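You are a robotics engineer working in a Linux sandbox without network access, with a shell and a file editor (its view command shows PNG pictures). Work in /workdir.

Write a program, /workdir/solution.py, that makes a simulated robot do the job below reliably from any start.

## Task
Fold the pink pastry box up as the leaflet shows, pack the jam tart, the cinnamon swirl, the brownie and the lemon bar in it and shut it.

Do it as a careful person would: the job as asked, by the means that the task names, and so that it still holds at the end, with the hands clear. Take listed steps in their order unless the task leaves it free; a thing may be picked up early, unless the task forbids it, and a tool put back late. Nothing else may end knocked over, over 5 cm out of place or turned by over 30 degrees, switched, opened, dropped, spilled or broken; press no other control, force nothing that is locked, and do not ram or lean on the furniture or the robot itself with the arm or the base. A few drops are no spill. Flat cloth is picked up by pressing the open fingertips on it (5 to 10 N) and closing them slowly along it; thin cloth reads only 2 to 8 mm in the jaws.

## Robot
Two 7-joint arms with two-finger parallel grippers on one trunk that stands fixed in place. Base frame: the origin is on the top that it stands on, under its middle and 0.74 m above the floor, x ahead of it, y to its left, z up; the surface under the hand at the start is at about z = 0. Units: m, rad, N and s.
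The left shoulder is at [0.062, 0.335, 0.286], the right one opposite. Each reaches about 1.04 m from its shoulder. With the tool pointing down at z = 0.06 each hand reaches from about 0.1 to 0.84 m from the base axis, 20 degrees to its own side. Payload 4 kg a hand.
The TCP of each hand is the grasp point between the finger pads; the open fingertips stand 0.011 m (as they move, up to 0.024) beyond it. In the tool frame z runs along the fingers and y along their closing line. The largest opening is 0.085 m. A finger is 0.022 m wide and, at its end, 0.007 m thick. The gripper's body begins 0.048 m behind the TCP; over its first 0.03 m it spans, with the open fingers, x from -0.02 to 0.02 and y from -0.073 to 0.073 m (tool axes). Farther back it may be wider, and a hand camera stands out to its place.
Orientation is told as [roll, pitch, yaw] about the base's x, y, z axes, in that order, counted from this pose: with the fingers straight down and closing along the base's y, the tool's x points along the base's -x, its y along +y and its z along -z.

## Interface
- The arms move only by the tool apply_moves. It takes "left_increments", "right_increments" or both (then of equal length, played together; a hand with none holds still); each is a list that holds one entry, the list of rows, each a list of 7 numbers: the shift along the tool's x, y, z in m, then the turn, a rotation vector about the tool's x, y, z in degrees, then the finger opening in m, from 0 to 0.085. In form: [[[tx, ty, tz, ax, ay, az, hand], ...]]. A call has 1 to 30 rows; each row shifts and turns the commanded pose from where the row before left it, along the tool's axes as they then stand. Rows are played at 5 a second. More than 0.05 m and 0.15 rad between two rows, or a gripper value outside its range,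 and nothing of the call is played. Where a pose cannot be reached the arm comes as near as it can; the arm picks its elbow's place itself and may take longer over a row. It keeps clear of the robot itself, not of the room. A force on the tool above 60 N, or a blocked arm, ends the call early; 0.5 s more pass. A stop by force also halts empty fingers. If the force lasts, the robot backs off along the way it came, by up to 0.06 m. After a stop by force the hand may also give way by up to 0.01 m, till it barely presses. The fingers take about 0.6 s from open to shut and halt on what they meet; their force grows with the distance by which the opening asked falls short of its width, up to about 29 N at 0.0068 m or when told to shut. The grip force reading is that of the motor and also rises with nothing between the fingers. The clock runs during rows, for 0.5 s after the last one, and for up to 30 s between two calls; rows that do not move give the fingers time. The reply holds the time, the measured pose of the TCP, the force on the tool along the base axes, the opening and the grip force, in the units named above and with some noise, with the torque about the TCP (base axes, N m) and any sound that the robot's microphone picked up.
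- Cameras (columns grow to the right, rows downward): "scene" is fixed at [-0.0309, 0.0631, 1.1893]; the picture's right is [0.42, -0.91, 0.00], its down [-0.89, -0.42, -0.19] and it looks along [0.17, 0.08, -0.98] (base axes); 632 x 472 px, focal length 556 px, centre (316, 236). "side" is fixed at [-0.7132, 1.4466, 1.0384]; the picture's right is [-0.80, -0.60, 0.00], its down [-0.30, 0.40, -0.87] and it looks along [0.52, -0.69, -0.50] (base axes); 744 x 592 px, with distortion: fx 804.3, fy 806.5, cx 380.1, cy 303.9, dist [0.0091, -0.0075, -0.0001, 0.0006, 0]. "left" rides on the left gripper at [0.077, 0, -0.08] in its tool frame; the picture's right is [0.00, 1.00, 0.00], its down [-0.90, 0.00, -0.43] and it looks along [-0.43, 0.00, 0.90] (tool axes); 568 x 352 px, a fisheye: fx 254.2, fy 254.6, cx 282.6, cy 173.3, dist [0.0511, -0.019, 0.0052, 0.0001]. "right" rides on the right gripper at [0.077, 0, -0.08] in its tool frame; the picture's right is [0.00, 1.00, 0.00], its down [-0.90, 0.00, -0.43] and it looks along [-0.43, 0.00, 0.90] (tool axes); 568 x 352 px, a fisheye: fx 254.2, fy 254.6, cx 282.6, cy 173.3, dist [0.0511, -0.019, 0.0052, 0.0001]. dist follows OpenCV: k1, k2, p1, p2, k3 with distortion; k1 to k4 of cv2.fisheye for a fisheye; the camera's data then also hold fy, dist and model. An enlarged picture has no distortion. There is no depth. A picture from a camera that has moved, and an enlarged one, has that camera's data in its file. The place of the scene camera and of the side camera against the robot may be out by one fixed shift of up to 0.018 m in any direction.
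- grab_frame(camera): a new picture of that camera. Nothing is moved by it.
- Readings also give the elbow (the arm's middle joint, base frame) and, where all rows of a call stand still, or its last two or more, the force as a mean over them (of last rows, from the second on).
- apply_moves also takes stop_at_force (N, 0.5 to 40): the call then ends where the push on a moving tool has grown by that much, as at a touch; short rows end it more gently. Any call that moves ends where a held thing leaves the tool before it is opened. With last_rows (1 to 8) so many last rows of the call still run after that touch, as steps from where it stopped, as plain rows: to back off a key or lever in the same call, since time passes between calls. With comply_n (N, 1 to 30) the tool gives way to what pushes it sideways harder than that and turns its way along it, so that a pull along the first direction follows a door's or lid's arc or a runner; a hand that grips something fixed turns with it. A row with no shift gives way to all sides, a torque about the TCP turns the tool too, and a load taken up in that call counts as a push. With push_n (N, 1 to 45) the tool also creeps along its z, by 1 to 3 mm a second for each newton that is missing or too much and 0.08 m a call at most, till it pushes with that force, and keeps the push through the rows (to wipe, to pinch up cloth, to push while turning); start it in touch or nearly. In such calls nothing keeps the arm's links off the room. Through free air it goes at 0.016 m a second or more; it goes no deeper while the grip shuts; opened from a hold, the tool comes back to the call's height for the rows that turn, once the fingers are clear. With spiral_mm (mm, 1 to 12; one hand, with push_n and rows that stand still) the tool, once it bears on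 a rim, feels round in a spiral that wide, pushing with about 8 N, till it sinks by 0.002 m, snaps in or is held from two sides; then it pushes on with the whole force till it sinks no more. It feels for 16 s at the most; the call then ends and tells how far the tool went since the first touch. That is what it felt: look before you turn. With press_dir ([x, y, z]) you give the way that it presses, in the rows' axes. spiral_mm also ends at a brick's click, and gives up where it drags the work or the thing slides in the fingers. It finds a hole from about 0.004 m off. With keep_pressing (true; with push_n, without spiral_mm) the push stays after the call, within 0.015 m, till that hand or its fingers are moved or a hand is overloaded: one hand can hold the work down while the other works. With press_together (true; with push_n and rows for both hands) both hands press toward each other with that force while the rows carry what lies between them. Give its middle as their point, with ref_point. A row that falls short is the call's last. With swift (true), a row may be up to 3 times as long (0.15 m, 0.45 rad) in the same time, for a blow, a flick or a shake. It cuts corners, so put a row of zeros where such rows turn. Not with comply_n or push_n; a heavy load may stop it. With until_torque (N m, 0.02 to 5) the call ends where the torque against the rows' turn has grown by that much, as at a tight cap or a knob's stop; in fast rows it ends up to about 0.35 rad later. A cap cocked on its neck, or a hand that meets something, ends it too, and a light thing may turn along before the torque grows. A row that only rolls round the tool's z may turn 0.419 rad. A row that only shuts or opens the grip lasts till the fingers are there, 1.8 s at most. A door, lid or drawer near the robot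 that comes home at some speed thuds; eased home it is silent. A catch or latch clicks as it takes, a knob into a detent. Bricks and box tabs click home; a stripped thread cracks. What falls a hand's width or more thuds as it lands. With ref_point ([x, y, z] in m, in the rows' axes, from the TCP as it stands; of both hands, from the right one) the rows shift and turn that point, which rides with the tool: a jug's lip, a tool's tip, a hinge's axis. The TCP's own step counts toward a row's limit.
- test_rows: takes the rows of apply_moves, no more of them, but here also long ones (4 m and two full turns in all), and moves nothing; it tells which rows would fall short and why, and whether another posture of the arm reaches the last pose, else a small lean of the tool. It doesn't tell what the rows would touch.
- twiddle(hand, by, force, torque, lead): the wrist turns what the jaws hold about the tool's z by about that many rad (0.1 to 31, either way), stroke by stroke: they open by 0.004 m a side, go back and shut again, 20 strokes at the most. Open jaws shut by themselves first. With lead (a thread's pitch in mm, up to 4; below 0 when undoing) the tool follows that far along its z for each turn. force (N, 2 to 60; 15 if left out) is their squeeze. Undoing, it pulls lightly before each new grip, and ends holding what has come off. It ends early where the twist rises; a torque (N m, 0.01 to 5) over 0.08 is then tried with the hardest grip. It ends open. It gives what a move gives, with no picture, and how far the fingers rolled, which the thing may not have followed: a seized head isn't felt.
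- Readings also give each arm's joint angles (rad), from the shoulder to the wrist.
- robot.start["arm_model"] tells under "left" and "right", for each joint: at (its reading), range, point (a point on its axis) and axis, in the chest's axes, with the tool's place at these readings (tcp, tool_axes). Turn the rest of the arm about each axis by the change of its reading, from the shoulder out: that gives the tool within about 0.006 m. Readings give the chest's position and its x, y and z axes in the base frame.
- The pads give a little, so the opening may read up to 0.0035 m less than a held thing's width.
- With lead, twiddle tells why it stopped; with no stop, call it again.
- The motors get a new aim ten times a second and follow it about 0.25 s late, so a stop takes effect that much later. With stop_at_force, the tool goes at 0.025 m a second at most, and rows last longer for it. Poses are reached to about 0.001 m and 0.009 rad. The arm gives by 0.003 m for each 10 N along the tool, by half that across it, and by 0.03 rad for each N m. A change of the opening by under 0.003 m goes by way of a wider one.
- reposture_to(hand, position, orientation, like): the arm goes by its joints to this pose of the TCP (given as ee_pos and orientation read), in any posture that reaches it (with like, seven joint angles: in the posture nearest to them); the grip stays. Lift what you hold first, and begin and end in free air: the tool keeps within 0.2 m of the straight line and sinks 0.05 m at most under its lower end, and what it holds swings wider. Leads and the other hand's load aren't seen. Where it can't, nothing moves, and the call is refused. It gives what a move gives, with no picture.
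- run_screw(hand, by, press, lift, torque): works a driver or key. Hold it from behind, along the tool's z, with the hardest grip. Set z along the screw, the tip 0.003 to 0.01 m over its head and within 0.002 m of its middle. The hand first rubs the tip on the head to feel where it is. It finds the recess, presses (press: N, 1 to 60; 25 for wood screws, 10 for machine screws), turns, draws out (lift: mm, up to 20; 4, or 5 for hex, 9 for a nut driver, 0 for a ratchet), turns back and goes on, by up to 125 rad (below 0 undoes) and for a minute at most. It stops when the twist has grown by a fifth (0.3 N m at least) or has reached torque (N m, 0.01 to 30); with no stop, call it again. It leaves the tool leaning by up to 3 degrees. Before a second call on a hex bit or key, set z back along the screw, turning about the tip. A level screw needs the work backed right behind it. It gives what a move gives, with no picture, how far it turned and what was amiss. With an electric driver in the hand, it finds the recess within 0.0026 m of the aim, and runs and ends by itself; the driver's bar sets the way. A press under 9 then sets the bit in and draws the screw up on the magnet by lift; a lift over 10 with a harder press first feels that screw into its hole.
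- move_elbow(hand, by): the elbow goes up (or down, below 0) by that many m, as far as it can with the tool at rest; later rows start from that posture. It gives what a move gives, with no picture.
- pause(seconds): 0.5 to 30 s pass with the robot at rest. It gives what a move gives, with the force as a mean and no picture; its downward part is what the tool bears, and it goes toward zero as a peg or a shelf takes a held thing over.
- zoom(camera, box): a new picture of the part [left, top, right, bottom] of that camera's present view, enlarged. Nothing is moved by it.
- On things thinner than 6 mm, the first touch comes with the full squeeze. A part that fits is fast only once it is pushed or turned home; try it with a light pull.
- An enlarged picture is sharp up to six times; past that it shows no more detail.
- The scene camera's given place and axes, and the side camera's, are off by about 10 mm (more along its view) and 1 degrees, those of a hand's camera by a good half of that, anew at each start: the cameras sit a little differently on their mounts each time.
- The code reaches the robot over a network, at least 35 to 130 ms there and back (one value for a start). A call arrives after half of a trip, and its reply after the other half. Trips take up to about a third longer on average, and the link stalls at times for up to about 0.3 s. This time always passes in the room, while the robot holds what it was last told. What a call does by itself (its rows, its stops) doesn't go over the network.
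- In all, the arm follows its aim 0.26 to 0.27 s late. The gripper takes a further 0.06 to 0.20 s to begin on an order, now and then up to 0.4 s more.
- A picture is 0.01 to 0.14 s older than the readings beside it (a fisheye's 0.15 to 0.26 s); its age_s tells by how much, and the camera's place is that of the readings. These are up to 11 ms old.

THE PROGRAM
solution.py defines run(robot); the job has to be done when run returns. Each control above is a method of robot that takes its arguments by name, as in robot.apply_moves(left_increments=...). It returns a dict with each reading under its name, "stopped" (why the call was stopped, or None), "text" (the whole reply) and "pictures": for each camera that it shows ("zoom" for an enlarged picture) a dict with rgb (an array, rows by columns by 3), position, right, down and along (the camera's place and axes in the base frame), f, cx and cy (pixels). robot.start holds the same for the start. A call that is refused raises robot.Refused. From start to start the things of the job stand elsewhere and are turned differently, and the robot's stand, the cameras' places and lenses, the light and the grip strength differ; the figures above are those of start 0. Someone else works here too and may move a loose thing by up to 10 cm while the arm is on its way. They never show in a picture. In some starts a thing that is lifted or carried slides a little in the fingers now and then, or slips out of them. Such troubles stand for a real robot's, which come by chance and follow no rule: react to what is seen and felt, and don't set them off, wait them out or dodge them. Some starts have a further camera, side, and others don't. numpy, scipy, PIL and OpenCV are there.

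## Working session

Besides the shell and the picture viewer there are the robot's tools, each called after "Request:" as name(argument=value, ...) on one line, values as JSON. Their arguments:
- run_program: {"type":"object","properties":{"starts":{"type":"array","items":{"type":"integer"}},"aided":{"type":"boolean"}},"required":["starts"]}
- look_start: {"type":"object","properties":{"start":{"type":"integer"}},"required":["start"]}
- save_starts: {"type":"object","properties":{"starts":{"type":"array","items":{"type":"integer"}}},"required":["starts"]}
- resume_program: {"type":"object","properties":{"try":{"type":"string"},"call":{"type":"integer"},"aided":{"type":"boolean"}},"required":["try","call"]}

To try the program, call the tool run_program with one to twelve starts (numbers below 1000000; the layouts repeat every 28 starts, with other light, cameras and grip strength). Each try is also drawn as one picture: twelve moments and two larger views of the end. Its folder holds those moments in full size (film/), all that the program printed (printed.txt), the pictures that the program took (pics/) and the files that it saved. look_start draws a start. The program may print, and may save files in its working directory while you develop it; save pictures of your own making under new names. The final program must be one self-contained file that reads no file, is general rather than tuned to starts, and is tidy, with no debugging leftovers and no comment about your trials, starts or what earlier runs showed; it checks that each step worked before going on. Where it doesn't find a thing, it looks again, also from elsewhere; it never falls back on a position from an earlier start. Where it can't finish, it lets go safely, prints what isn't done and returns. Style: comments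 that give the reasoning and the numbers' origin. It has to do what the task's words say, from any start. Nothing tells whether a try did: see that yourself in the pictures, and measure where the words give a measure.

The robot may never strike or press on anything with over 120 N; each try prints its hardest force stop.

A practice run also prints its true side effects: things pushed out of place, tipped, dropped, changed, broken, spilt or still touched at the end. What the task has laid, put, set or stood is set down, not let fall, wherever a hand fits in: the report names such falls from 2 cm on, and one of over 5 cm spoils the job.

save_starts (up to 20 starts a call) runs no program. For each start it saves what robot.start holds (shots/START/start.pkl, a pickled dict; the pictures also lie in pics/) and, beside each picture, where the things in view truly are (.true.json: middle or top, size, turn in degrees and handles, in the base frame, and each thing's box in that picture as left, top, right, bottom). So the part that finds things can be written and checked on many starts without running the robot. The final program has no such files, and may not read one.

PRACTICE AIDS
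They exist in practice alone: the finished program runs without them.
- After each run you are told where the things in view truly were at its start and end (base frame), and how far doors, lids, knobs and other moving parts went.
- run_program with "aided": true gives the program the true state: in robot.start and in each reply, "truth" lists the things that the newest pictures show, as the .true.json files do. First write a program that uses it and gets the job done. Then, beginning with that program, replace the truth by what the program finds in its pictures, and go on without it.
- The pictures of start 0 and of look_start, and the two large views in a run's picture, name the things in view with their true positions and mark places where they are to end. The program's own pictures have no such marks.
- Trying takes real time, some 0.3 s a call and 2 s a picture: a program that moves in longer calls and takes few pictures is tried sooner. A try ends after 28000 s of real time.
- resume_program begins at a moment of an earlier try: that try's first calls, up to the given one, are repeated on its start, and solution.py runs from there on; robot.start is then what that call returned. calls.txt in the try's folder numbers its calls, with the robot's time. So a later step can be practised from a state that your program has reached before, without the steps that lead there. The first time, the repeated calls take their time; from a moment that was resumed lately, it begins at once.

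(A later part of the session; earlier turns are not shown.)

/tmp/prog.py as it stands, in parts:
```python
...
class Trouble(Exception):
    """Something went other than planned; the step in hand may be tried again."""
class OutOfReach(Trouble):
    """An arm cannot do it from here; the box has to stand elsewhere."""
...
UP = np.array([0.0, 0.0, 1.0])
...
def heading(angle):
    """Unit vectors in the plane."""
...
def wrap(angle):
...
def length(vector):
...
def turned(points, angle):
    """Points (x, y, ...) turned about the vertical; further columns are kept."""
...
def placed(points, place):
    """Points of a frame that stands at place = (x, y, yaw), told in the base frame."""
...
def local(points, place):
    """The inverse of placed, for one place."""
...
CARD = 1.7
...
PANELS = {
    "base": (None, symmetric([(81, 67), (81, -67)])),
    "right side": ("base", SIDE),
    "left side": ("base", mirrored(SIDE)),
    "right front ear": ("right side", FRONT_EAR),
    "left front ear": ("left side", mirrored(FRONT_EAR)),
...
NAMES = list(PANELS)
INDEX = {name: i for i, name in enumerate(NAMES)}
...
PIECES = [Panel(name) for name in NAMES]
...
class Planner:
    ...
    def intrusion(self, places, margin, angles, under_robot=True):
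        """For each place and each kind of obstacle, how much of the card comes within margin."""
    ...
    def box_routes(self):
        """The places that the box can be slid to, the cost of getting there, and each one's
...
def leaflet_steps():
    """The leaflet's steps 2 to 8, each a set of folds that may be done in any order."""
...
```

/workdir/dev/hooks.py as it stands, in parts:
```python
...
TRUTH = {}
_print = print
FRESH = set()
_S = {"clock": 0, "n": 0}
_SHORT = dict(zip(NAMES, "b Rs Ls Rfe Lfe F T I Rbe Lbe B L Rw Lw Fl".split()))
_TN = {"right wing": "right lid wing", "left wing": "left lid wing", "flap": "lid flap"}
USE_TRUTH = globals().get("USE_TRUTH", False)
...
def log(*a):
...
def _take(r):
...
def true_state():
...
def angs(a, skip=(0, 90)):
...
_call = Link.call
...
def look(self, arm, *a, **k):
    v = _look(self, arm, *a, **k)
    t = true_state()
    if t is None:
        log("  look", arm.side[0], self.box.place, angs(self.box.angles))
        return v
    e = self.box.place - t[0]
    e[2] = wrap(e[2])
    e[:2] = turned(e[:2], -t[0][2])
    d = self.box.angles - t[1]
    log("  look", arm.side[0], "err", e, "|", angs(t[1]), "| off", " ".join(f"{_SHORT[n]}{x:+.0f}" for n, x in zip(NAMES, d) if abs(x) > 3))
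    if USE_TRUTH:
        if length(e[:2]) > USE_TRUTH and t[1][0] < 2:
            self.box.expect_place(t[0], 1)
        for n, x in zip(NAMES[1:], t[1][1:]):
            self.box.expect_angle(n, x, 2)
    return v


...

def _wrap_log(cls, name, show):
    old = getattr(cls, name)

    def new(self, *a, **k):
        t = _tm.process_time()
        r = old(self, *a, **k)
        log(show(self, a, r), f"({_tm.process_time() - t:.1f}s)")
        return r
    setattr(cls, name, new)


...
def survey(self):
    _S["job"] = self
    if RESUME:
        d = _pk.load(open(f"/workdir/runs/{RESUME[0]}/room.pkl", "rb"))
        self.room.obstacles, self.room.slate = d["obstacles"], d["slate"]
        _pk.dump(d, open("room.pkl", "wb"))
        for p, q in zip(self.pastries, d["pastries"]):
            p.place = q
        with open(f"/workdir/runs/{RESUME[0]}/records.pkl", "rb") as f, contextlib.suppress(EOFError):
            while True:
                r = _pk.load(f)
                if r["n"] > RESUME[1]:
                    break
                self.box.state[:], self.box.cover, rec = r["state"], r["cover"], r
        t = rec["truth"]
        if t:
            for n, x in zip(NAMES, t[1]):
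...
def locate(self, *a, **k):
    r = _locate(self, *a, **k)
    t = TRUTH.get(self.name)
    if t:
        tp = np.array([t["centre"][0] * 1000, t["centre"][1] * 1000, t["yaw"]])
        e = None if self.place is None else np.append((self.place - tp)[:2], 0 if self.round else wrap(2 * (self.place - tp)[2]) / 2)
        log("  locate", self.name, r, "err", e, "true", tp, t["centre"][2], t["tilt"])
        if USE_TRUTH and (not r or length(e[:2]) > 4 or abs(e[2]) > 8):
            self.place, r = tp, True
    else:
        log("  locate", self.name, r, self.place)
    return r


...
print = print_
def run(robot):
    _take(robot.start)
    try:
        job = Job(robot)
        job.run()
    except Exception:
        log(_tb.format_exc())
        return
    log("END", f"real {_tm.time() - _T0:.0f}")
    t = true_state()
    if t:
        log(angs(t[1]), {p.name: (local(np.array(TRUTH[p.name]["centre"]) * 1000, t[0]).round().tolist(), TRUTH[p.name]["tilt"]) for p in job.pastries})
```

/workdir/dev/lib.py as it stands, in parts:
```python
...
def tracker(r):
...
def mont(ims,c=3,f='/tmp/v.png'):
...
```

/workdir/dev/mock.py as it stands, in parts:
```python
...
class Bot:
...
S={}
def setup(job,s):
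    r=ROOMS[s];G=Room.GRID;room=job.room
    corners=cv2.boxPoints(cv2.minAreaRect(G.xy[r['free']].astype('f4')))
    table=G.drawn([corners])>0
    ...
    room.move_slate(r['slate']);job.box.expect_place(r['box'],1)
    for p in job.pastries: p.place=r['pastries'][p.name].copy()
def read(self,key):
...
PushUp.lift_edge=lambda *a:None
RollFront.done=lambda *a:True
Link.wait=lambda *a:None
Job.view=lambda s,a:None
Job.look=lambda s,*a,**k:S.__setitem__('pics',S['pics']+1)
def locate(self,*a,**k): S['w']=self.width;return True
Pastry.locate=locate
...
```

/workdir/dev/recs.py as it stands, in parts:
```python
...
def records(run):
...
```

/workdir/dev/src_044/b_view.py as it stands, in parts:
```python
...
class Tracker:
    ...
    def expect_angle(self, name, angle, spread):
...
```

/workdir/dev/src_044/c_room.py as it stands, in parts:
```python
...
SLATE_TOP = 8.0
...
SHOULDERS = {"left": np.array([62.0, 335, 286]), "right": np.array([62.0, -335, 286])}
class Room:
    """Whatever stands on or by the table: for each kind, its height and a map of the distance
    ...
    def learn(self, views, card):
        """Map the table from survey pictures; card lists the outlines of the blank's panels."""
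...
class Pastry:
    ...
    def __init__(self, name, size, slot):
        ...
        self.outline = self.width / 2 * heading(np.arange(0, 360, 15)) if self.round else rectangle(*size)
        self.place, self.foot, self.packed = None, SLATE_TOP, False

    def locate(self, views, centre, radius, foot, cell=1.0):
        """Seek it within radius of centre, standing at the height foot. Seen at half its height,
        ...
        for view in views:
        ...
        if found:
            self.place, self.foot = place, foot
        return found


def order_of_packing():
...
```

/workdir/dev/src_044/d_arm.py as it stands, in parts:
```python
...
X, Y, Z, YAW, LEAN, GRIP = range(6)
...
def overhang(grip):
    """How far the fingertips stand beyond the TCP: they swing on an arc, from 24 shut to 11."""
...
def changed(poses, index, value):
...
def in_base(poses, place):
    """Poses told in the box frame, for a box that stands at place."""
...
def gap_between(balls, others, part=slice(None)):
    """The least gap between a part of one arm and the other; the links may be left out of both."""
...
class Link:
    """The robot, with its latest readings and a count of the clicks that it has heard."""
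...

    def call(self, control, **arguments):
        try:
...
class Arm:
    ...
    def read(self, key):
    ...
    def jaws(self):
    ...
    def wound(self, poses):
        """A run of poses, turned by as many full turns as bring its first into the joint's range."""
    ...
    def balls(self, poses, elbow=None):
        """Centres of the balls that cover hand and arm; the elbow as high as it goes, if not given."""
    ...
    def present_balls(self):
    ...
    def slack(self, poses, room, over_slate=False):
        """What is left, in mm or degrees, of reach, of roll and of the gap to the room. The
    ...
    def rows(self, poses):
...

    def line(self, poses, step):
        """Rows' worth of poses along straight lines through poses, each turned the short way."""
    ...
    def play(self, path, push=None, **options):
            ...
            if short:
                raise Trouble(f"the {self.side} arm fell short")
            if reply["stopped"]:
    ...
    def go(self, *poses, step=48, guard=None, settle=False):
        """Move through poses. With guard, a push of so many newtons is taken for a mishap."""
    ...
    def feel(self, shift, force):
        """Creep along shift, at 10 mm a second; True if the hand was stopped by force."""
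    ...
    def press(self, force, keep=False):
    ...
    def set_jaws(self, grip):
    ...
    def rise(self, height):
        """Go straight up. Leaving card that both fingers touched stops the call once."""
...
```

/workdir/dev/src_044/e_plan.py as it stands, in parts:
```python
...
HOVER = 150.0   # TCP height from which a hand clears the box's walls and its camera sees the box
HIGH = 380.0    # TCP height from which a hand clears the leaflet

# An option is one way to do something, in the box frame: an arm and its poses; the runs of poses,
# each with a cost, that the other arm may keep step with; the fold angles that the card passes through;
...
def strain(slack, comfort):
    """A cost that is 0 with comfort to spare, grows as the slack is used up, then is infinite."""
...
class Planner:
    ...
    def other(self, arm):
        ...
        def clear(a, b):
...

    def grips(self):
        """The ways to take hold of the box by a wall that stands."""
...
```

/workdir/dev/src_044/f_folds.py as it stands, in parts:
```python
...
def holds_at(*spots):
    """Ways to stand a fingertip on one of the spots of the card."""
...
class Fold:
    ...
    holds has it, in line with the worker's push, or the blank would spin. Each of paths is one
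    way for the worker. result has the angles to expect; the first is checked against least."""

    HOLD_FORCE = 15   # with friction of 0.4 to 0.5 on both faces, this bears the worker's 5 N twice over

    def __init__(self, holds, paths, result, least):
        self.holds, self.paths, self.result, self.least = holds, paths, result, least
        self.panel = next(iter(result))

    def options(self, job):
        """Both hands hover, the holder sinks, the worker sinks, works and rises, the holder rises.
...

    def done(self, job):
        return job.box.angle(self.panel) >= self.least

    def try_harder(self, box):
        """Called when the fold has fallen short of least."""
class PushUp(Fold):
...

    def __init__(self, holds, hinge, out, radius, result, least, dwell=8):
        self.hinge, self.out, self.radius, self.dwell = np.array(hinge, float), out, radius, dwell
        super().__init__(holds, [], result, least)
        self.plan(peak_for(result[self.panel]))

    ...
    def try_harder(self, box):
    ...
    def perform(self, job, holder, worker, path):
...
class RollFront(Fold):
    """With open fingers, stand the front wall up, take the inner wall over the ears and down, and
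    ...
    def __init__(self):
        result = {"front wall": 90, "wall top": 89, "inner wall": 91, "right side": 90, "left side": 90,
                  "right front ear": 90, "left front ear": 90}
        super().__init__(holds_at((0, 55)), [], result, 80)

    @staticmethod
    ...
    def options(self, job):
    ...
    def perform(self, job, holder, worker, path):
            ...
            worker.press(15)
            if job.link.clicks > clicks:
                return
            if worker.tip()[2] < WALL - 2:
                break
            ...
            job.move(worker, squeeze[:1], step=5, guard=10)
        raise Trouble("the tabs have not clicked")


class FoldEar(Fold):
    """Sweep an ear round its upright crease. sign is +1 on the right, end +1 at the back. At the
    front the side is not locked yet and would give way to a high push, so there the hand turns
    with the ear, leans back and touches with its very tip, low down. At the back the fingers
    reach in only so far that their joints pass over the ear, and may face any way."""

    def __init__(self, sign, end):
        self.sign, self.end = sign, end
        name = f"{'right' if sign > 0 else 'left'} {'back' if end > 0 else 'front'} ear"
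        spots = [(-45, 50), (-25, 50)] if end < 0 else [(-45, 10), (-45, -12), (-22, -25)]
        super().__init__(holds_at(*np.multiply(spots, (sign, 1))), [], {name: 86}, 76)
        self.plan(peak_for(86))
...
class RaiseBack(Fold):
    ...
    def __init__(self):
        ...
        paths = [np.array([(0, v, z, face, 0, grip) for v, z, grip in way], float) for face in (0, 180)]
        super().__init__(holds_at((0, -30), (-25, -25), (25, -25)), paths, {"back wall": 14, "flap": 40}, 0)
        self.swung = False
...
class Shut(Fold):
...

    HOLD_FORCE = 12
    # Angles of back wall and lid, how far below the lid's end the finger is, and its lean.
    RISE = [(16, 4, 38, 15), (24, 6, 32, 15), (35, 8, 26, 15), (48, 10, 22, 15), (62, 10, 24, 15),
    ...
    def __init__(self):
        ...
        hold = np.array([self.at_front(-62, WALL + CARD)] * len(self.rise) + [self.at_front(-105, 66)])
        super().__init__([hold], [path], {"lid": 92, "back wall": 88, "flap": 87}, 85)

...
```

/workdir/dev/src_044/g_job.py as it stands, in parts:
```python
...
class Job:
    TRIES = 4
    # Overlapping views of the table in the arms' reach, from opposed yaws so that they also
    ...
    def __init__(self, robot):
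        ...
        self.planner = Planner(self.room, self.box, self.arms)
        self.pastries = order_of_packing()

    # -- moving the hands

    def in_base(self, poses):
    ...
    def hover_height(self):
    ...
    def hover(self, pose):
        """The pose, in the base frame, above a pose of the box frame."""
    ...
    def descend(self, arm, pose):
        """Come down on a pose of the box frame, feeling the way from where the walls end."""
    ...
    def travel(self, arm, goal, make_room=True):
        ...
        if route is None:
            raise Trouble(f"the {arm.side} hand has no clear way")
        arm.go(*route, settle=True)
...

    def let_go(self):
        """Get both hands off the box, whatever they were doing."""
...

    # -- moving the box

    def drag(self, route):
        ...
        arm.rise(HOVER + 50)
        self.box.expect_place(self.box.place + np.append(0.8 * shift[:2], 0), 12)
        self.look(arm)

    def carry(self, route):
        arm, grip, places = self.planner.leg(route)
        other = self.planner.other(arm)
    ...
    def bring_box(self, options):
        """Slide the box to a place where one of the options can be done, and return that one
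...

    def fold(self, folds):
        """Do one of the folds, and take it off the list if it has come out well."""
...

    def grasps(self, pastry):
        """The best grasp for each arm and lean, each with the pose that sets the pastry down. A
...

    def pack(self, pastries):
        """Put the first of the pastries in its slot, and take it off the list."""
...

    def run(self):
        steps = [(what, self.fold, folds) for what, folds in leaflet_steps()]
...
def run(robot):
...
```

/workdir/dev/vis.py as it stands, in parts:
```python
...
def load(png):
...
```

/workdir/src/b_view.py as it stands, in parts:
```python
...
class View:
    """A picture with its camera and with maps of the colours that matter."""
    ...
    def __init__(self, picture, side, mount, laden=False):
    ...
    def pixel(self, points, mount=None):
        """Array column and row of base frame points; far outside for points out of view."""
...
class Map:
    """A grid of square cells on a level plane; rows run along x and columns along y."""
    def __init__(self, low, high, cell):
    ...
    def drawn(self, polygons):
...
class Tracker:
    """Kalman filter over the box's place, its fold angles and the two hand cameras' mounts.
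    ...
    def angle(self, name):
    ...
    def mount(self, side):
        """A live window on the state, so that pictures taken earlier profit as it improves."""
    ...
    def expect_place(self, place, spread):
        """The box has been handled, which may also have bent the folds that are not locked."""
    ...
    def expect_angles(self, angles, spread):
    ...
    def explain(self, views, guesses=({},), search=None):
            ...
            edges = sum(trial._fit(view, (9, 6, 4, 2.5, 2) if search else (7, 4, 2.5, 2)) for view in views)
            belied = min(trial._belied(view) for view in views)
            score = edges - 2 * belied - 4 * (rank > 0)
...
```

```bash
cd /workdir && python3 - <<'EOF'
p='src/b_view.py';s=open(p).read()
s=s.replace("belied = min(trial._belied(view) for view in views)","belied = np.median([trial._belied(view) for view in views])")
open(p,'w').write(s)

p='src/d_arm.py';s=open(p).read()
s=s.replace('raise Trouble(f"the {self.side} arm fell short")','raise OutOfReach(f"the {self.side} arm fell short")')
s=s.replace('''    def line(self, poses, step):''','''    def rehearse(self, poses):
        """Ask the robot, which knows its joints and its body better than the balls here do."""
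        if "every row is in reach" not in self.link.call("test_rows", **self.rows(poses))["text"]:
            raise OutOfReach(f"the {self.side} arm would fall short")

    def line(self, poses, step):''')
open(p,'w').write(s)

p='src/e_plan.py';s=open(p).read()
s=s.replace('''    def grips(self):''','''    def viewpoint(self, spot, target, height, used):
        """An arm and a pose that bring a camera above spot, with target in the picture. The
        camera sees little of what lies behind it. Yaws that were used before are avoided."""
        offsets = np.arange(-150, 151, 30)
        x, y, yaw = (axis.ravel() for axis in np.meshgrid(offsets, offsets, np.arange(0, 360, 20)))
        camera = spot[:2] + np.c_[x, y]
        behind = ((camera - target[:2]) * heading(yaw)).sum(1)
        cost = 2 * np.hypot(x, y) + 4 * np.maximum(behind, 0) + sum(300 * (abs(wrap(yaw - a)) < 60) for a in used)
        choices = []
        for arm in self.arms:
            poses = np.c_[camera + CAMERA_SETBACK * heading(yaw), 0 * x + height, yaw, 0 * x, 0 * x + arm.pose[GRIP]]
            poses = arm.wound(poses[:, None])[:, 0]
            total = cost + strain(arm.slack(poses, self.room), self.COMFORT) + length((poses - arm.pose)[:, :4]) / 4
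            total += 60 * (gap_between(arm.balls(poses), self.other(arm).present_balls()) < 25)
            choices.append((total.min(), arm, poses[total.argmin()]))
        cost, arm, pose = min(choices, key=lambda choice: choice[0])
        if np.isinf(cost):
            raise Trouble("no camera can be brought there")
        return arm, pose

    def grips(self):''')
s=s.replace('''HIGH = 380.0    # TCP height from which a hand clears the leaflet
''','''HIGH = 380.0    # TCP height from which a hand clears the leaflet
CAMERA_SETBACK = 77.0
''')
open(p,'w').write(s)

p='src/f_folds.py';s=open(p).read()
s=s.replace('''    way for the worker. result has the angles to expect; the first is checked against least."""
''','''    way for the worker. result has the angles to expect; the first is checked against least,
    by a camera above the spot vantage, from where the panel stands out against the table."""
''')
s=s.replace('''    def __init__(self, holds, paths, result, least):
        self.holds, self.paths, self.result, self.least = holds, paths, result, least
''','''    def __init__(self, holds, paths, result, least, vantage):
        self.holds, self.paths, self.result, self.least, self.vantage = holds, paths, result, least, vantage
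''')
s=s.replace('''    def done(self, job):
        return job.box.angle(self.panel) >= self.least
''','''    def outcomes(self, box):
        """What may come of a try, in steps from the result back to how the box is now."""
        return [{name: angle + share * (box.angle(name) - angle) for name, angle in self.result.items()}
                for share in np.linspace(0, 1, 6)]

    def done(self, job):
        return job.box.angle(self.panel) >= self.least
''')
s=s.replace("def __init__(self, holds, hinge, out, radius, result, least, dwell=8):","def __init__(self, holds, hinge, out, radius, result, least, dwell=8):")
s=s.replace("        super().__init__(holds, [], result, least)\n","        super().__init__(holds, [], result, least, self.hinge - 70 * heading(out))\n")
s=s.replace('''        super().__init__(holds_at((0, 55)), [], result, 80)
''','''        super().__init__(holds_at((0, 55)), [], result, 80, (0, -20))
        self.clicked = False
''')
s=s.replace('''            if job.link.clicks > clicks:
                return
''','''            self.clicked = job.link.clicks > clicks
            if self.clicked:
                return
''')
s=s.replace('''        raise Trouble("the tabs have not clicked")
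''','''        raise Trouble("the tabs have not clicked")

    def outcomes(self, box):
        sprung = ((89, 75, 105), (44, 30, 5), (48, 42, 28), (45, 52, 48), (50, 52, 65))
        return [self.result] + [{**dict.fromkeys(self.result, 85), **dict(zip(self.result, a))} for a in sprung]

    def done(self, job):
        if self.clicked:
            job.box.expect_angles(self.result, 0.7)   # locked, all of these are rigid
        return self.clicked
''')
s=s.replace('"front wall": 90, "wall top": 89, "inner wall": 91, "right side": 90, "left side": 90,','"front wall": 90, "wall top": 88, "inner wall": 91, "right side": 89.5, "left side": 89.5,')
s=s.replace("[], {name: 86}, 76)","[], {name: 86}, 74, (35 * sign, 40 * end))")
s=s.replace('''paths, {"back wall": 14, "flap": 40}, 0)''','''paths,
                         {"back wall": 15, "flap": 38}, 0, (0, 130))''')
s=s.replace('''{"lid": 92, "back wall": 88, "flap": 87}, 85)''','''{"lid": 92, "back wall": 88, "flap": 87}, 85, (0, -40))''')
open(p,'w').write(s)

p='src/g_job.py';s=open(p).read()
def between(a,b,new):
    global s
    i,j=s.index(a),s.index(b);s=s[:i]+new+s[j:]
s=s.replace("TRIES = 4","TRIES = 6")
s=s.replace('''        self.pastries = order_of_packing()
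''','''        self.pastries = order_of_packing()
        self.doubt = [{}]     # the fold angles that the box may have since it was last inspected
        self.laden = None     # the arm that holds a pastry, and the pose in which it took it
''')
s=s.replace('raise Trouble(f"the {arm.side} hand has no clear way")','raise OutOfReach(f"the {arm.side} hand has no clear way")')
between("    def let_go(self):","    # -- moving the box",'''    def set_down(self, arm, pose):
        """Lower the pastry in the hand until it stands, which it should at pose, and let it go.
        It may have slid down in the fingers by up to 9 mm; anything higher is an obstacle."""
        arm.go(changed(pose, Z, max(pose[Z] + 15, 95)), settle=True)
        arm.go(pose + np.append(12 * UP, np.zeros(3)), step=5, guard=6)
        for _ in range(2):
            arm.feel(UP * (pose[Z] - 2 - arm.pose[Z]), 2.5)
        arm.set_jaws(min(85, arm.jaws() + 6))
        self.laden = None
        arm.rise(self.hover_height())

    def let_go(self):
        """Get both hands off the box, whatever they were doing; a pastry is put back first."""
        if self.laden and self.laden[0].jaws() > self.laden[1][GRIP] + 1.5:
            arm, take = self.laden
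            with contextlib.suppress(Trouble):
                arm.rise(self.hover_height())
                self.travel(arm, changed(take, Z, self.hover_height()))
                self.set_down(arm, take)
            if self.laden:
                arm.feel(UP * (take[Z] - SLATE_TOP - arm.pose[Z]), 4)
        self.laden = None
        for arm in self.arms:
            with contextlib.suppress(Trouble):
                if arm.jaws() > 0.9 and arm.read("gripper_force") > 3:
                    arm.set_jaws(min(85, arm.jaws() + 20))
        for arm in sorted(self.arms, key=lambda arm: -arm.pose[Z]):
            with contextlib.suppress(Trouble):
                arm.rise(max(self.hover_height(), arm.pose[Z] + 50 * (arm.pose[Z] < 250)))
        self.box.expect_angles({"base": 0}, 0.01)

    # -- looking

    def view(self, arm):
        picture = self.link.call("grab_frame", camera=arm.side)["pictures"][arm.side]
        return View(picture, arm.side, self.box.mount(arm.side), laden=self.laden is not None)

    def views_of(self, spot, target, height):
        """Pictures from above spot, for as long as they are asked for: first from height, then
        from higher up and from other sides."""
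        used = []
        for height in (height, HIGH, HIGH, HIGH):
            arm, pose = self.planner.viewpoint(spot, target, height, used)
            self.travel(arm, pose)
            used.append(pose[YAW])
            yield self.view(arm)

    def survey(self):
        """Map the table, and find the blank, the slate and the pastries."""
        for arm in self.arms:
            arm.rise(Room.CLUTTER_HEIGHT + 50)
        views = []
        for side, x, y, yaw in self.SURVEY:
            arm = self.arms[list(SHOULDERS).index(side)]
            self.travel(arm, np.array([x, y, HIGH, yaw, 0, 0.0]))
            views.append(self.view(arm))
        if not self.box.explain(views, search=(Room.GRID, np.arange(-180, 180, 4))):
            raise Trouble("the blank is not in sight")
        self.room.learn(views, [placed(piece.corners, self.box.place) for piece in PIECES])
        for pastry in self.pastries:
            pastry.locate(views, self.room.slate, 100, SLATE_TOP, cell=2)

    def look(self, *arms):
        """Measure the box again from where the hands are. Returns how far it has moved."""
        before = self.box.place
        if not self.box.explain([self.view(arm) for arm in arms]):
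            raise Trouble("the box is not as it was")
        return length((self.box.place - before)[:2])

    def found_in(self, view):
        """Whether a picture shows the box as it may be, in its place or else somewhere near."""
        x, y, yaw = self.box.place
        near = (Map((x - 420, y - 420), (x + 420, y + 420), 4), yaw + np.arange(-60, 61, 4))
        return any(self.box.explain([view], self.doubt, search) for search in (None, near))

    def inspect(self, vantage=(0, 40), panel="base"):
        """Find out where the box is and how far it is folded."""
        self.box.expect_place(self.box.place, 3)
        spot, target = (placed(point, self.box.place) for point in (vantage, PIECES[INDEX[panel]].corners[:2].mean(0)))
        if not any(map(self.found_in, self.views_of(spot, target, self.hover_height() + 30))):
            raise Trouble("the box is not in sight")
        self.doubt = [{}]

''')
s=s.replace('''        self.box.expect_place(self.box.place + np.append(0.8 * shift[:2], 0), 12)
        self.look(arm)
''','''        self.box.expect_place(self.box.place + np.append(0.8 * shift[:2], 0), 12)
        if not self.found_in(self.view(arm)):
            self.inspect()
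''')
s=s.replace('''        self.look(arm)
        if length((self.box.place - places[0])[:2]) > 10:
            return
''','''        if self.look(arm) > 10:
            return
''')
between("    def fold(self, folds):","    def grasps(self",'''    def pin(self, holder, hold, force):
        """Stand the holder's fingertip on the card, and leave it pressing."""
        self.descend(holder, hold + np.append(5 * UP, np.zeros(3)))
        for _ in range(2):
            holder.press(force, keep=True)
            if abs(holder.pose[Z] - hold[Z]) < 3:
                break
        else:
            raise Trouble("the holder has not landed where it should")
        if hold[Y] > PANELS["lid"][1][0][1]:
            self.box.expect_angles({"base": self.box.angle("back wall")}, 2)
        # The push can drag the box along by 2 or 3 mm.
        self.box.expect_place(self.box.place, 2)

    def fold(self, folds):
        """Try one of the folds, and take it off the list if it has come out well."""
        if not any(fold.done(self) for fold in folds):
            option, holds = self.bring_box([option for fold in folds for option in fold.options(self)])
            worker, holder, hold = option.arm, self.planner.other(option.arm), holds[1]
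            fold, path = option.tag
            self.travel(holder, self.hover(hold))
            if gap_between(worker.balls(self.hover(path[0])), holder.present_balls()) < 0:
                raise OutOfReach("the hands are in each other's way")
            self.travel(worker, self.hover(path[0]), make_room=False)
            if self.look(worker, holder) > 12:
                return
            self.pin(holder, hold, fold.HOLD_FORCE)
            if self.look(worker, holder) > 8:
                raise Trouble("the box has slid under the holder")
            worker.rehearse(self.in_base(path[:fold.REHEARSED]))
            self.doubt = fold.outcomes(self.box)
            fold.perform(self, holder, worker, path)
            self.box.expect_angles(fold.result, 5)
            for arm in (worker, holder):
                arm.rise(self.hover_height())
            self.box.expect_angles({"base": 0}, 0.01)
            self.inspect(fold.vantage, fold.panel)
            if not fold.done(self):
                fold.try_harder(self.box)
                raise Trouble(f"the {fold.panel} stands at only {self.box.angle(fold.panel):.0f} degrees")
        folds[:] = [fold for fold in folds if not fold.done(self)]

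''')
between("    def pack(self, pastries):","    def run(self):",'''    def find_pastry(self, pastry):
        spot = self.room.slate if pastry.place is None else pastry.place
        for view in self.views_of(spot, spot, 260):
            if pastry.locate([view], spot, 200, SLATE_TOP, cell=2):
                return
        raise Trouble(f"the {pastry.name} is not in sight")

    def pick(self, pastry, arm, take):
        """Pick a pastry up, about as planned in take."""
        # Asking for 4 mm less than its width squeezes it with 6 to 11 N.
        wide, tight = pastry.width + 22, pastry.width - 4
        self.travel(arm, changed(changed(take, Z, self.hover_height()), GRIP, wide))
        planned, pastry.seen = pastry.place, False
        if not pastry.locate([self.view(arm)], planned, 25, pastry.foot):
            raise Trouble(f"the {pastry.name} is not where it was")
        pastry.seen = False
        take[:2] += (pastry.place - planned)[:2]
        if not pastry.round:
            take[YAW] += wrap(2 * (pastry.place - planned)[2]) / 2
        take[GRIP] = wide
        arm.go(take + np.append(25 * UP, np.zeros(3)), settle=True)
        arm.go(take, step=5, guard=8)
        arm.set_jaws(tight)
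        arm.go(arm.pose, settle=True)
        if abs(arm.jaws() - pastry.width) > 3:
            raise Trouble(f"the {pastry.name} is not between the fingers")
        self.laden = (arm, arm.pose)
        arm.rise(self.hover_height())

    def pack(self, pastries):
        """Put the first of the pastries in its slot, and take it off the list."""
        pastry = pastries[0]
        if not pastry.seen:
            self.find_pastry(pastry)
        option, _ = self.bring_box(list(self.grasps(pastry)))
        arm, put = option.arm, changed(option.poses[0], GRIP, pastry.width - 4)
        self.pick(pastry, arm, option.tag)
        self.travel(arm, self.hover(put))
        if abs(arm.jaws() - pastry.width) > 2.5:
            raise Trouble(f"the {pastry.name} has slipped out")
        if self.look(arm) > 10:
            raise Trouble("the box has been moved")
        self.set_down(arm, self.in_base(put))
        self.box.expect_place(self.box.place, 2)
        view = self.view(arm)
        self.box.explain([view])
        pastry.locate([view], placed(pastry.slot, self.box.place), 30, CARD)
        pastries.remove(pastry)

    def attempt(self, what, step, items):
        """Call step until it has worked off all the items, each within so many tries."""
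        self.planner.failed.clear()
        failures, lost = 0, False
        while items:
            try:
                if lost:
                    self.inspect()
                count, lost = len(items), False
                step(items)
                failures *= len(items) == count
            except Trouble as trouble:
                failures, lost = failures + 1, True
                print(f"While trying to {what}: {trouble}.")
                self.let_go()
                if failures == self.TRIES:
                    raise GiveUp from trouble
                if isinstance(trouble, OutOfReach) or failures > 2:
                    self.planner.failed.append(self.box.place)

''')
open(p,'w').write(s)

p='src/c_room.py';s=open(p).read()
s=s.replace("self.place, self.foot, self.packed = None, SLATE_TOP, False","self.place, self.foot, self.seen = None, SLATE_TOP, False")
s=s.replace("            self.place, self.foot = place, foot\n","            self.place, self.foot, self.seen = place, foot, True\n")
open(p,'w').write(s)
p='src/f_folds.py';s=open(p).read()
s=s.replace('''bears the worker's 5 N twice over
''','''bears the worker's 5 N twice over
    REHEARSED = 30    # so many poses of the path are tested beforehand, with the holder in place
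''')
s=s.replace("    HOLD_FORCE = 12\n","    HOLD_FORCE, REHEARSED = 12, 9\n")
open(p,'w').write(s)
EOF
python3 - <<'EOF'
p='/workdir/dev/hooks.py';s=open(p).read()
def between(a,b,new):
    global s
    i,j=s.index(a),s.index(b);s=s[:i]+new+s[j:]
between("def call(self, control","def _wrap_log",'''_VER = open("verbose.txt", "w")
_JOINTS = open("joints.pkl", "wb")


def call(self, control, **kw):
    r = _call(self, control, **kw)
    _S["n"] += 1
    _take(r)
    if control == "test_rows":
        if "every row" not in r["text"]:
            log("   TEST", r["text"][:400].replace("\\n", " | "))
        return r
    for l in r.get("text", "").split("\\n"):
        if any(w in l for w in ("out of reach", "passed its limit", "blocked", "left the", "slip", "heard")) and not l.startswith("truth"):
            log("   TXT", l[:230])
    job = _S.get("job")
    if control != "grab_frame" and job:
        t = true_state() or (job.box.place, job.box.angles)
        _pk.dump((_S["n"], {k: r[k] for k in r if k.startswith(("left_", "right_"))}), _JOINTS)
        _JOINTS.flush()
        for arm in job.arms:
            if f"{arm.side}_increments" in kw or kw.get("hand") == arm.side or (control == "pause" and arm is _S.get("last")):
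                _S["last"] = arm
                ax = Rotation.from_euler("xyz", arm.read("orientation")).as_matrix() * [-1, 1, -1]
                tip = 1000 * arm.read("ee_pos") + ax[:, 2] * overhang(arm.jaws())
                _print(f"#{_S['n']} {_S['clock']:.0f}", _tb.extract_stack()[-4].name[:9], arm.side[0], local(tip, t[0]), "F", turned(arm.read("force"), -t[0][2]),
                       f"g {arm.jaws():.1f}/{float(arm.read('gripper_force')):.0f}",
                       angs(t[1]) if t[1].round().tolist() != _S.get("ang") else "", "STOP" if r["stopped"] else "",
                       "|", (1000 * arm.read("ee_pos")).round().astype(int), "q", np.degrees(arm.read("joint angles")).round().astype(int), file=_VER, flush=True)
                _S["ang"] = t[1].round().tolist()
    for name, t in TRUTH.items():
        if name in FRESH and ("pink" not in name or name == "pink pastry box") and "centre" in t:
            c, old = np.array(t["centre"]) * 1000, _S.get("pos " + name)
            held = job and (job.laden or (name == "pink pastry box" and any(f.name in ("carry", "drag") for f in _tb.extract_stack()[-8:])))
            if old is not None and length((c - old)[:2]) > 8 and not held:
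                log("   MOVED", name, old, "->", c, t.get("yaw"), t.get("tilt"))
            _S["pos " + name] = c
    return r


Link.call = call
_view = Job.view
RECORDS = open("records.pkl", "wb")


def view(self, arm):
    v = _view(self, arm)
    p = dict(v.picture)
    p["rgb"] = cv2.imencode(".png", np.asarray(p["rgb"]))[1]
    _pk.dump(dict(picture=p, side=arm.side, state=self.box.state.copy(), cover=self.box.cover.copy(), loose=self.box.loose.copy(), laden=v.laden, doubt=self.doubt,
                  truth=true_state(), things={k: TRUTH[k] for k in TRUTH if "pink" not in k}, n=_S["n"], tag=_S.get("tag"), pose=arm.pose.copy(),
                  caller=[f.name for f in _tb.extract_stack()[-6:-1]]), RECORDS)
    RECORDS.flush()
    return v


Job.view = view
_explain = Tracker.explain
_belied = Tracker._belied


def explain(self, views, guesses=({},), search=None):
    r = _explain(self, views, guesses, search)
    t = true_state()
    head = "  " + ("look" if len(guesses) == 1 else "INSPECT") + ("-search" if search else "") + " " + "".join(v.side[0] for v in views)
    bel = [round(float(_belied(self, v))) for v in views]
    head += ("" if r else " FAILED") + (f" bel {bel}" if max(bel) > 3 else "")
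    if t is None:
        log(head, self.place, angs(self.angles))
        return r
    e = self.place - t[0]
    e[2] = wrap(e[2])
    e[:2] = turned(e[:2], -t[0][2])
    d = self.angles - t[1]
    fresh = ["pink pastry box " + _TN.get(n, n) in FRESH for n in NAMES]
    log(head, "err", e, ("| " + angs(t[1])) if len(guesses) > 1 else "", "|", " ".join(f"{_SHORT[n]}{x:+.0f}" for n, x, f in zip(NAMES, d, fresh) if abs(x) > 4 and f))
    return r


Tracker.explain = explain


''')
s=s.replace('''            for n, x in zip(NAMES[1:], t[1][1:]):
                self.box.expect_angle(n, x, 2)
''','''            self.box.expect_angles({n: x for n, x in zip(NAMES[1:], t[1][1:]) if abs(x) > 2}, 2)
            if t[1][INDEX["inner wall"]] > 85:
                self.box.expect_angles(RollFront().result, 0.7)
''')
s=s.replace("            p.place = q\n","            p.place, p.seen = q, q is not None\n")
s=s.replace('''        if USE_TRUTH and (not r or length(e[:2]) > 4 or abs(e[2]) > 8):
            self.place, r = tp, True
''','')
s=s.replace('''    log("END", f"real''','''    log("END", f"real''')
open(p,'w').write(s)

p='/workdir/dev/mock.py';s=open(p).read()
s=s.replace("RollFront.done=lambda *a:True\n","Link.clicks=property(lambda s:time.time(),lambda s,v:None)\nArm.rehearse=lambda *a:None\n")
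s=s.replace("Job.view=lambda s,a:None\nJob.look=lambda s,*a,**k:S.__setitem__('pics',S['pics']+1)\n","Job.view=lambda s,a:S.__setitem__('pics',S['pics']+1)\nTracker.explain=lambda *a,**k:True\n")
s=s.replace("p.place=r['pastries'][p.name].copy()","p.place=r['pastries'][p.name].copy();p.seen=True")
s=s.replace("S['w']=self.width;return True","S['w']=self.width;self.seen=True;return True")
open(p,'w').write(s)
EOF
cd /workdir; export OMP_NUM_THREADS=1; (python3 dev/mock.py -v 9 26 > /tmp/m1.txt 2>&1 &  python3 dev/mock.py 4 21 27 23 > /tmp/m2.txt 2>&1; wait); cut -c1-220 /tmp/m1.txt /tmp/m2.txt
```

```text
--- 9
While trying to put up the sides: there is no place on the table where the arms can do it.
While trying to put up the sides: there is no place on the table where the arms can do it.
While trying to put up the sides: there is no place on the table where the arms can do it.
While trying to put up the sides: there is no place on the table where the arms can do it.
While trying to put up the sides: there is no place on the table where the arms can do it.
While trying to put up the sides: there is no place on the table where the arms can do it.
Not done: put up the sides; fold in the front ears; raise the front wall; lock the inner wall; fold in the back ears; get hold of the lid; raise the back wall; fold the lid's wings; fold the lid's flap; pack the pastries
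    {'rows': 108, 'calls': 33, 'pics': 5, 'moves': 0} 6s []
--- 26
While trying to put up the sides: there is no place on the table where the arms can do it.
While trying to put up the sides: there is no place on the table where the arms can do it.
While trying to put up the sides: there is no place on the table where the arms can do it.
While trying to put up the sides: there is no place on the table where the arms can do it.
While trying to put up the sides: there is no place on the table where the arms can do it.
While trying to put up the sides: there is no place on the table where the arms can do it.
Not done: put up the sides; fold in the front ears; raise the front wall; lock the inner wall; fold in the back ears; get hold of the lid; raise the back wall; fold the lid's wings; fold the lid's flap; pack the pastries
    {'rows': 87, 'calls': 33, 'pics': 5, 'moves': 0} 4s []
--- 4 The box is folded, packed and shut.
    {'rows': 2705, 'calls': 363, 'pics': 95, 'moves': 7} 37s []
--- 21 While trying to shut the lid: MOCK short left span 645 740 roll 122 275 [ 365. -317.  153.   57.    0.   30.].
While trying to shut the lid: MOCK short left span 660 740 roll 122 275 [ 365. -317.  153.   57.    0.   30.].
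While trying to shut the lid: MOCK short left span 677 740 roll 122 275 [ 365. -317.  153.   57.    0.   30.].
While trying to shut the lid: MOCK short left span 677 740 roll 122 275 [ 365. -317.  153.   57.    0.   30.].
While trying to shut the lid: MOCK short left span 677 740 roll 122 275 [ 365. -317.  153.   57.    0.   30.].
While trying to shut the lid: MOCK short left span 677 740 roll 122 275 [ 365. -317.  153.   57.    0.   30.].
Not done: shut the lid.
    {'rows': 2733, 'calls': 380, 'pics': 96, 'moves': 13} 80s []
--- 27 While trying to pack the pastries: there is no place on the table where the arms can do it.
While trying to pack the pastries: there is no place on the table where the arms can do it.
While trying to pack the pastries: there is no place on the table where the arms can do it.
While trying to pack the pastries: there is no place on the table where the arms can do it.
While trying to pack the pastries: there is no place on the table where the arms can do it.
While trying to pack the pastries: there is no place on the table where the arms can do it.
Not done: pack the pastries; shut the lid.
    {'rows': 2324, 'calls': 331, 'pics': 88, 'moves': 8} 64s []
--- 23 While trying to put up the sides: there is no place on the table where the arms can do it.
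While trying to put up the sides: there is no place on the table where the arms can do it.
While trying to put up the sides: there is no place on the table where the arms can do it.
While trying to put up the sides: there is no place on the table where the arms can do it.
While trying to put up the sides: there is no place on the table where the arms can do it.
While trying to put up the sides: there is no place on the table where the arms can do it.
Not done: put up the sides; fold in the front ears; raise the front wall; lock the inner wall; fold in the back ears; get hold of the lid; raise the back wall; fold the lid's wings; fold the lid's flap; pack the pastries
    {'rows': 85, 'calls': 33, 'pics': 5, 'moves': 0} 4s []
```

```bash
cd /workdir && cat > /tmp/d1.py <<'EOF'
import sys;sys.argv=['x']
exec(open('dev/mock.py').read().split("if __name__")[0])
np.set_printoptions(precision=0,suppress=True)
ims=[]
for s in (9,23,26,27):
    r=Bot();r.start=pickle.load(open(f'shots/{s}/start.pkl','rb'));job=Job(r);S.update(job=job);setup(job,s);P=job.planner
    G=Room.GRID;im=np.full(G.xy.shape[:2]+(3,),255,'u1')
    for (k,(d,h)),c in zip(job.room.obstacles.items(),[(0,0,0),(90,90,90),(150,150,150),(200,200,120),(120,120,255),(220,220,220),(80,60,60)]): im[d<0]=c
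    im[G.drawn([placed(p.corners,job.box.place) for p in PIECES])>0]=(200,150,255)
    places,trip,before=P.box_routes()
    for p,t in zip(places,trip):
        i,j=((p[:2]-G.low)/5).astype(int);im[i,j]=(0,160,0) if np.isfinite(t) else (0,0,255)
    ims.append(cv2.resize(im[40:200,40:360][::-1,::-1],None,fx=2.5,fy=2.5,interpolation=0))
    if s==27: continue
    opts=[o for f in leaflet_steps()[0][1] for o in f.options(job)]
    for o in opts:
        sl=P.slack(o.arm,o.poses,places);ok=np.isfinite(trip)|(length(places-job.box.place)==0)
        intr=P.intrusion(places,10,o.angles).any(1)
        k=np.where(ok&~intr,sl.min(1),-999).argmax()
        hs=np.array([P.slack(P.other(o.arm),h,places) for c,h in o.holds]).min(2).max(0)
        k2=np.where(ok&~intr,np.minimum(sl.min(1),hs),-999).argmax()
        print(s,o.tag[0].panel,o.arm.side,places[k],sl[k],'| both',places[k2],sl[k2],hs[k2].round())
cv2.imwrite('/tmp/v.png',np.vstack([np.hstack(ims[:2]),np.hstack(ims[2:])]))
EOF
OMP_NUM_THREADS=1 python3 /tmp/d1.py
```

```text
9 right side left [ 263.  177. -107.] [ 39. 107.  33.] | both [ 263.  177. -107.] [ 39. 107.  33.] 90.0
9 right side right [ 143.  297. -107.] [139.  -4.   4.] | both [ 263.  137. -107.] [113.  -8.  -4.] 82.0
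9 left side left [ 263.  137. -107.] [ 5. 59. 26.] | both [ 263.  137. -107.] [ 5. 59. 26.] 78.0
9 left side right [ 203.  137. -107.] [ 53. 165.  49.] | both [ 203.  137. -107.] [ 53. 165.  49.] 68.0
23 right side left [ 216.  167. -114.] [ 15. 111.  19.] | both [ 216.  167. -114.] [ 15. 111.  19.] 98.0
23 right side right [ 136.  287. -114.] [147.   4.   5.] | both [ 196.  207. -114.] [160.  -4.  20.] -4.0
23 left side left [ 236.  147. -114.] [-5. 65. 31.] | both [ 236.  147. -114.] [-5. 65. 31.] 66.0
23 left side right [ 236.  147. -114.] [ 34. 161.  31.] | both [ 236.  147. -114.] [ 34. 161.  31.] 63.0
26 right side left [208.  70.  47.] [ 46.  68. -34.] | both [208.  70.  47.] [ 46.  68. -34.] 71.0
26 right side right [208.  70.  47.] [122. 145. -34.] | both [208.  70.  47.] [122. 145. -34.] 71.0
26 left side left [228.  90.  47.] [70. 98. -3.] | both [228.  90.  47.] [70. 98. -3.] 71.0
26 left side right [228.  90.  47.] [71. 10. -3.] | both [228.  90.  47.] [71. 10. -3.] 47.0
```

View /tmp/v.png

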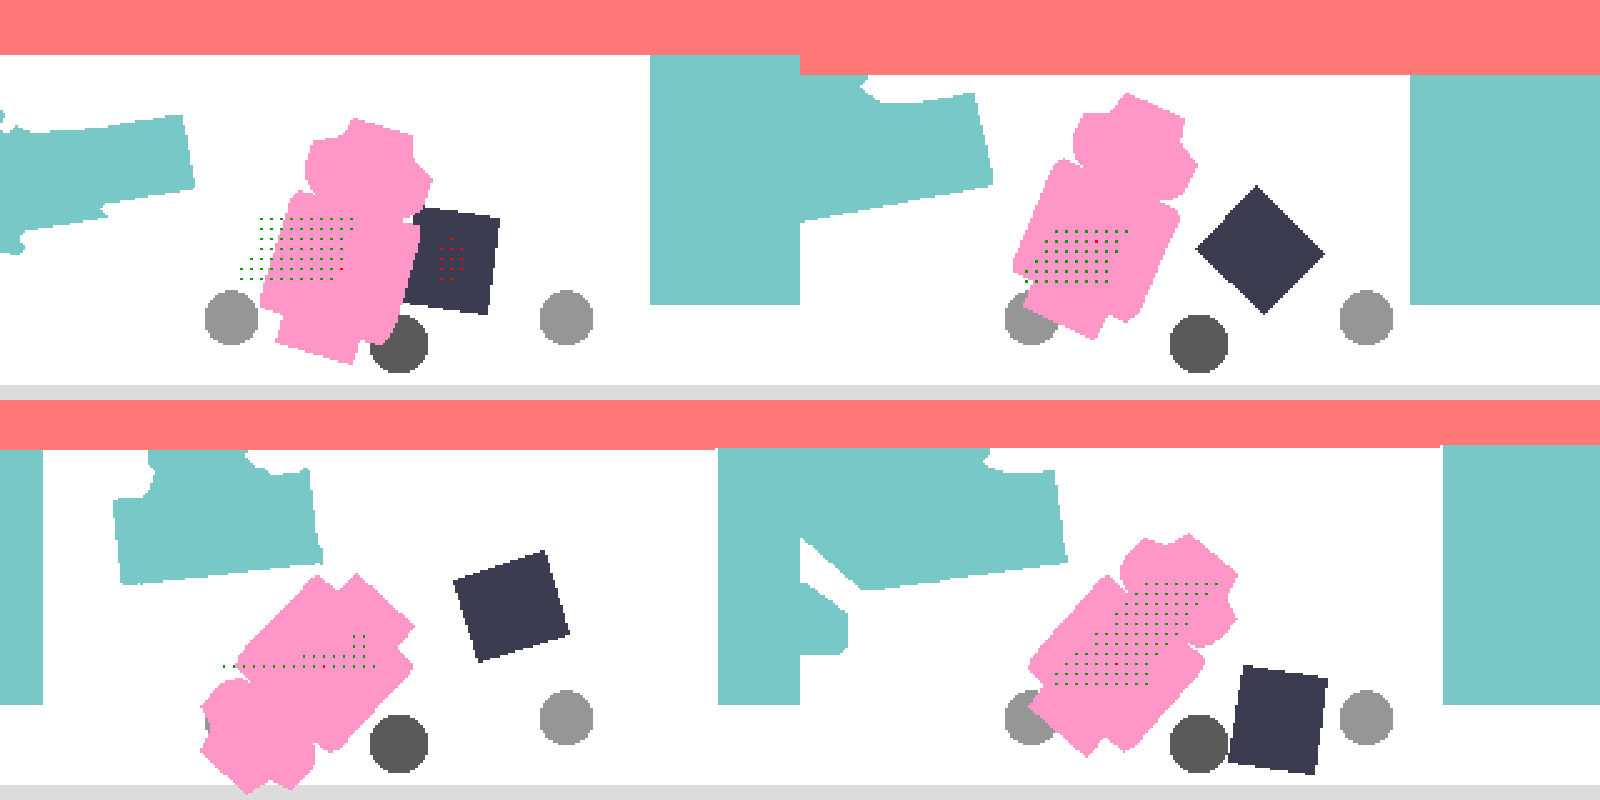

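```bash
cd /workdir && cat > /tmp/d2.py <<'EOF'
exec(open('/workdir/dev/lib.py').read())
ims=[]
for run in ('036_start4','036_start0'):
    R=records(run)[:6]
    for k in (1,4,5):
        r=R[k];ims.append(r['picture']['rgb'][...,::-1].copy())
mont(ims,3)
EOF
python3 /tmp/d2.py
```

```text
(no output)
```

View /tmp/v.png

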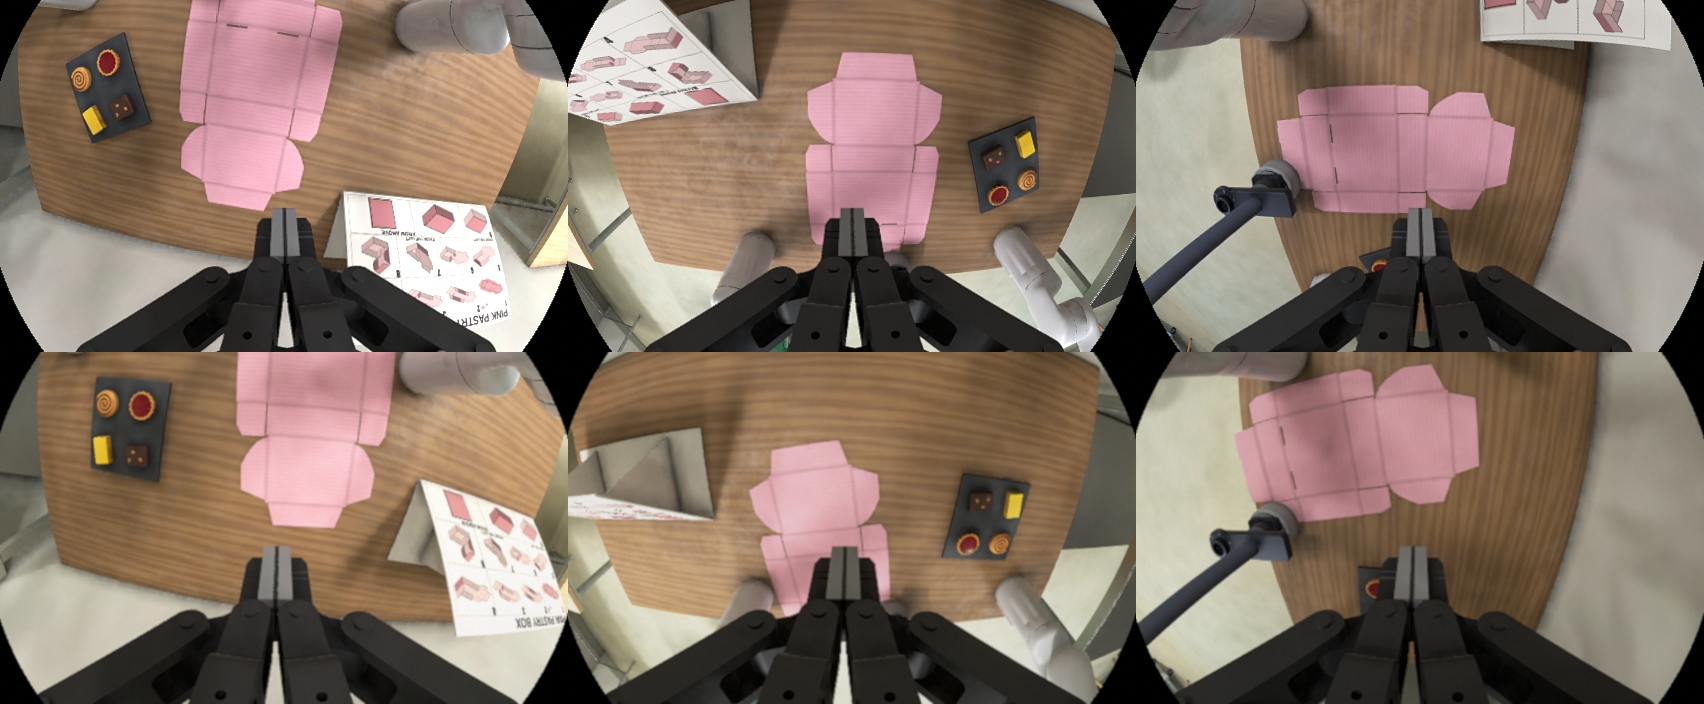

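```bash
cd /workdir && cat >> dev/lib.py <<'EOF'
def ray(v,px):
    from scipy.optimize import least_squares
    eye,ax=v.pose();f=lambda a:v.pixel(eye+100*(np.array([a[0],a[1],1])@ax))-np.array(px)
    a=least_squares(f,[(px[0]-v.picture['cx'])/254,(px[1]-v.picture['cy'])/254]).x;d=np.array([a[0],a[1],1])@ax
    return eye,d/length(d)
def on_plane(v,px,p0=np.zeros(3),n=UP):
    e,d=ray(v,px);return e+d*((p0-e)@n)/(d@n)
EOF
cat > /tmp/d3.py <<'EOF'
exec(open('/workdir/dev/lib.py').read())
for run,a,b,t in (('036_start4',(492,205),(345,192),(508,322)),('036_start0',(422,128),(535,158),(457,283))):
    r=records(run)[1];_,v=tracker(r)
    A,B=on_plane(v,a),on_plane(v,b);T=on_plane(v,t,A,(B-A)/length(B-A));print(A,B,T,'lean',np.degrees(np.arctan2(length((T-A)[:2]),T[2])))
r=records('036_start4')[5];_,v=tracker(r)
for z in (60,100,140,180): print(z,[on_plane(v,p,UP*z) for p in ((158,192),(158,215),(80,197),(140,178))])
r=[r for r in records('044_start4') if r['n']==283][0];_,v=tracker(r)
for z in (60,100,140): print(z,[on_plane(v,p,UP*z) for p in ((80,125),(158,115))])
EOF
python3 /tmp/d3.py
```

```text
[398.1 720.    0. ] [423.5 274.6  -0. ] [584.7 730.6 253.6] lean 36.38865873102193
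[254.  395.5   0. ] [235.6 817.3   0. ] [416.5 402.6 254.8] lean 32.565470260080815
60 [array([60.6, -4.4, 60. ]), array([ 46.5, -59.2,  60. ]), array([-157.8,  -23.6,   60. ]), array([27.4, 25.9, 60. ])]
100 [array([ 84.6,  18.8, 100. ]), array([ 71.9, -30.5, 100. ]), array([-111.9,    1.5,  100. ]), array([ 54.7,  46. , 100. ])]
140 [array([108.6,  42. , 140. ]), array([ 97.3,  -1.9, 140. ]), array([-66.1,  26.6, 140. ]), array([ 82. ,  66.2, 140. ])]
180 [array([132.6,  65.1, 180. ]), array([122.7,  26.8, 180. ]), array([-20.2,  51.7, 180. ]), array([109.4,  86.3, 180. ])]
60 [array([ 78.8, -70. ,  60. ]), array([79.9, 10.9, 60. ])]
100 [array([ 71.5, -30.2, 100. ]), array([ 72.3,  32.3, 100. ])]
140 [array([ 64.1,   9.7, 140. ]), array([ 64.7,  53.7, 140. ])]
```

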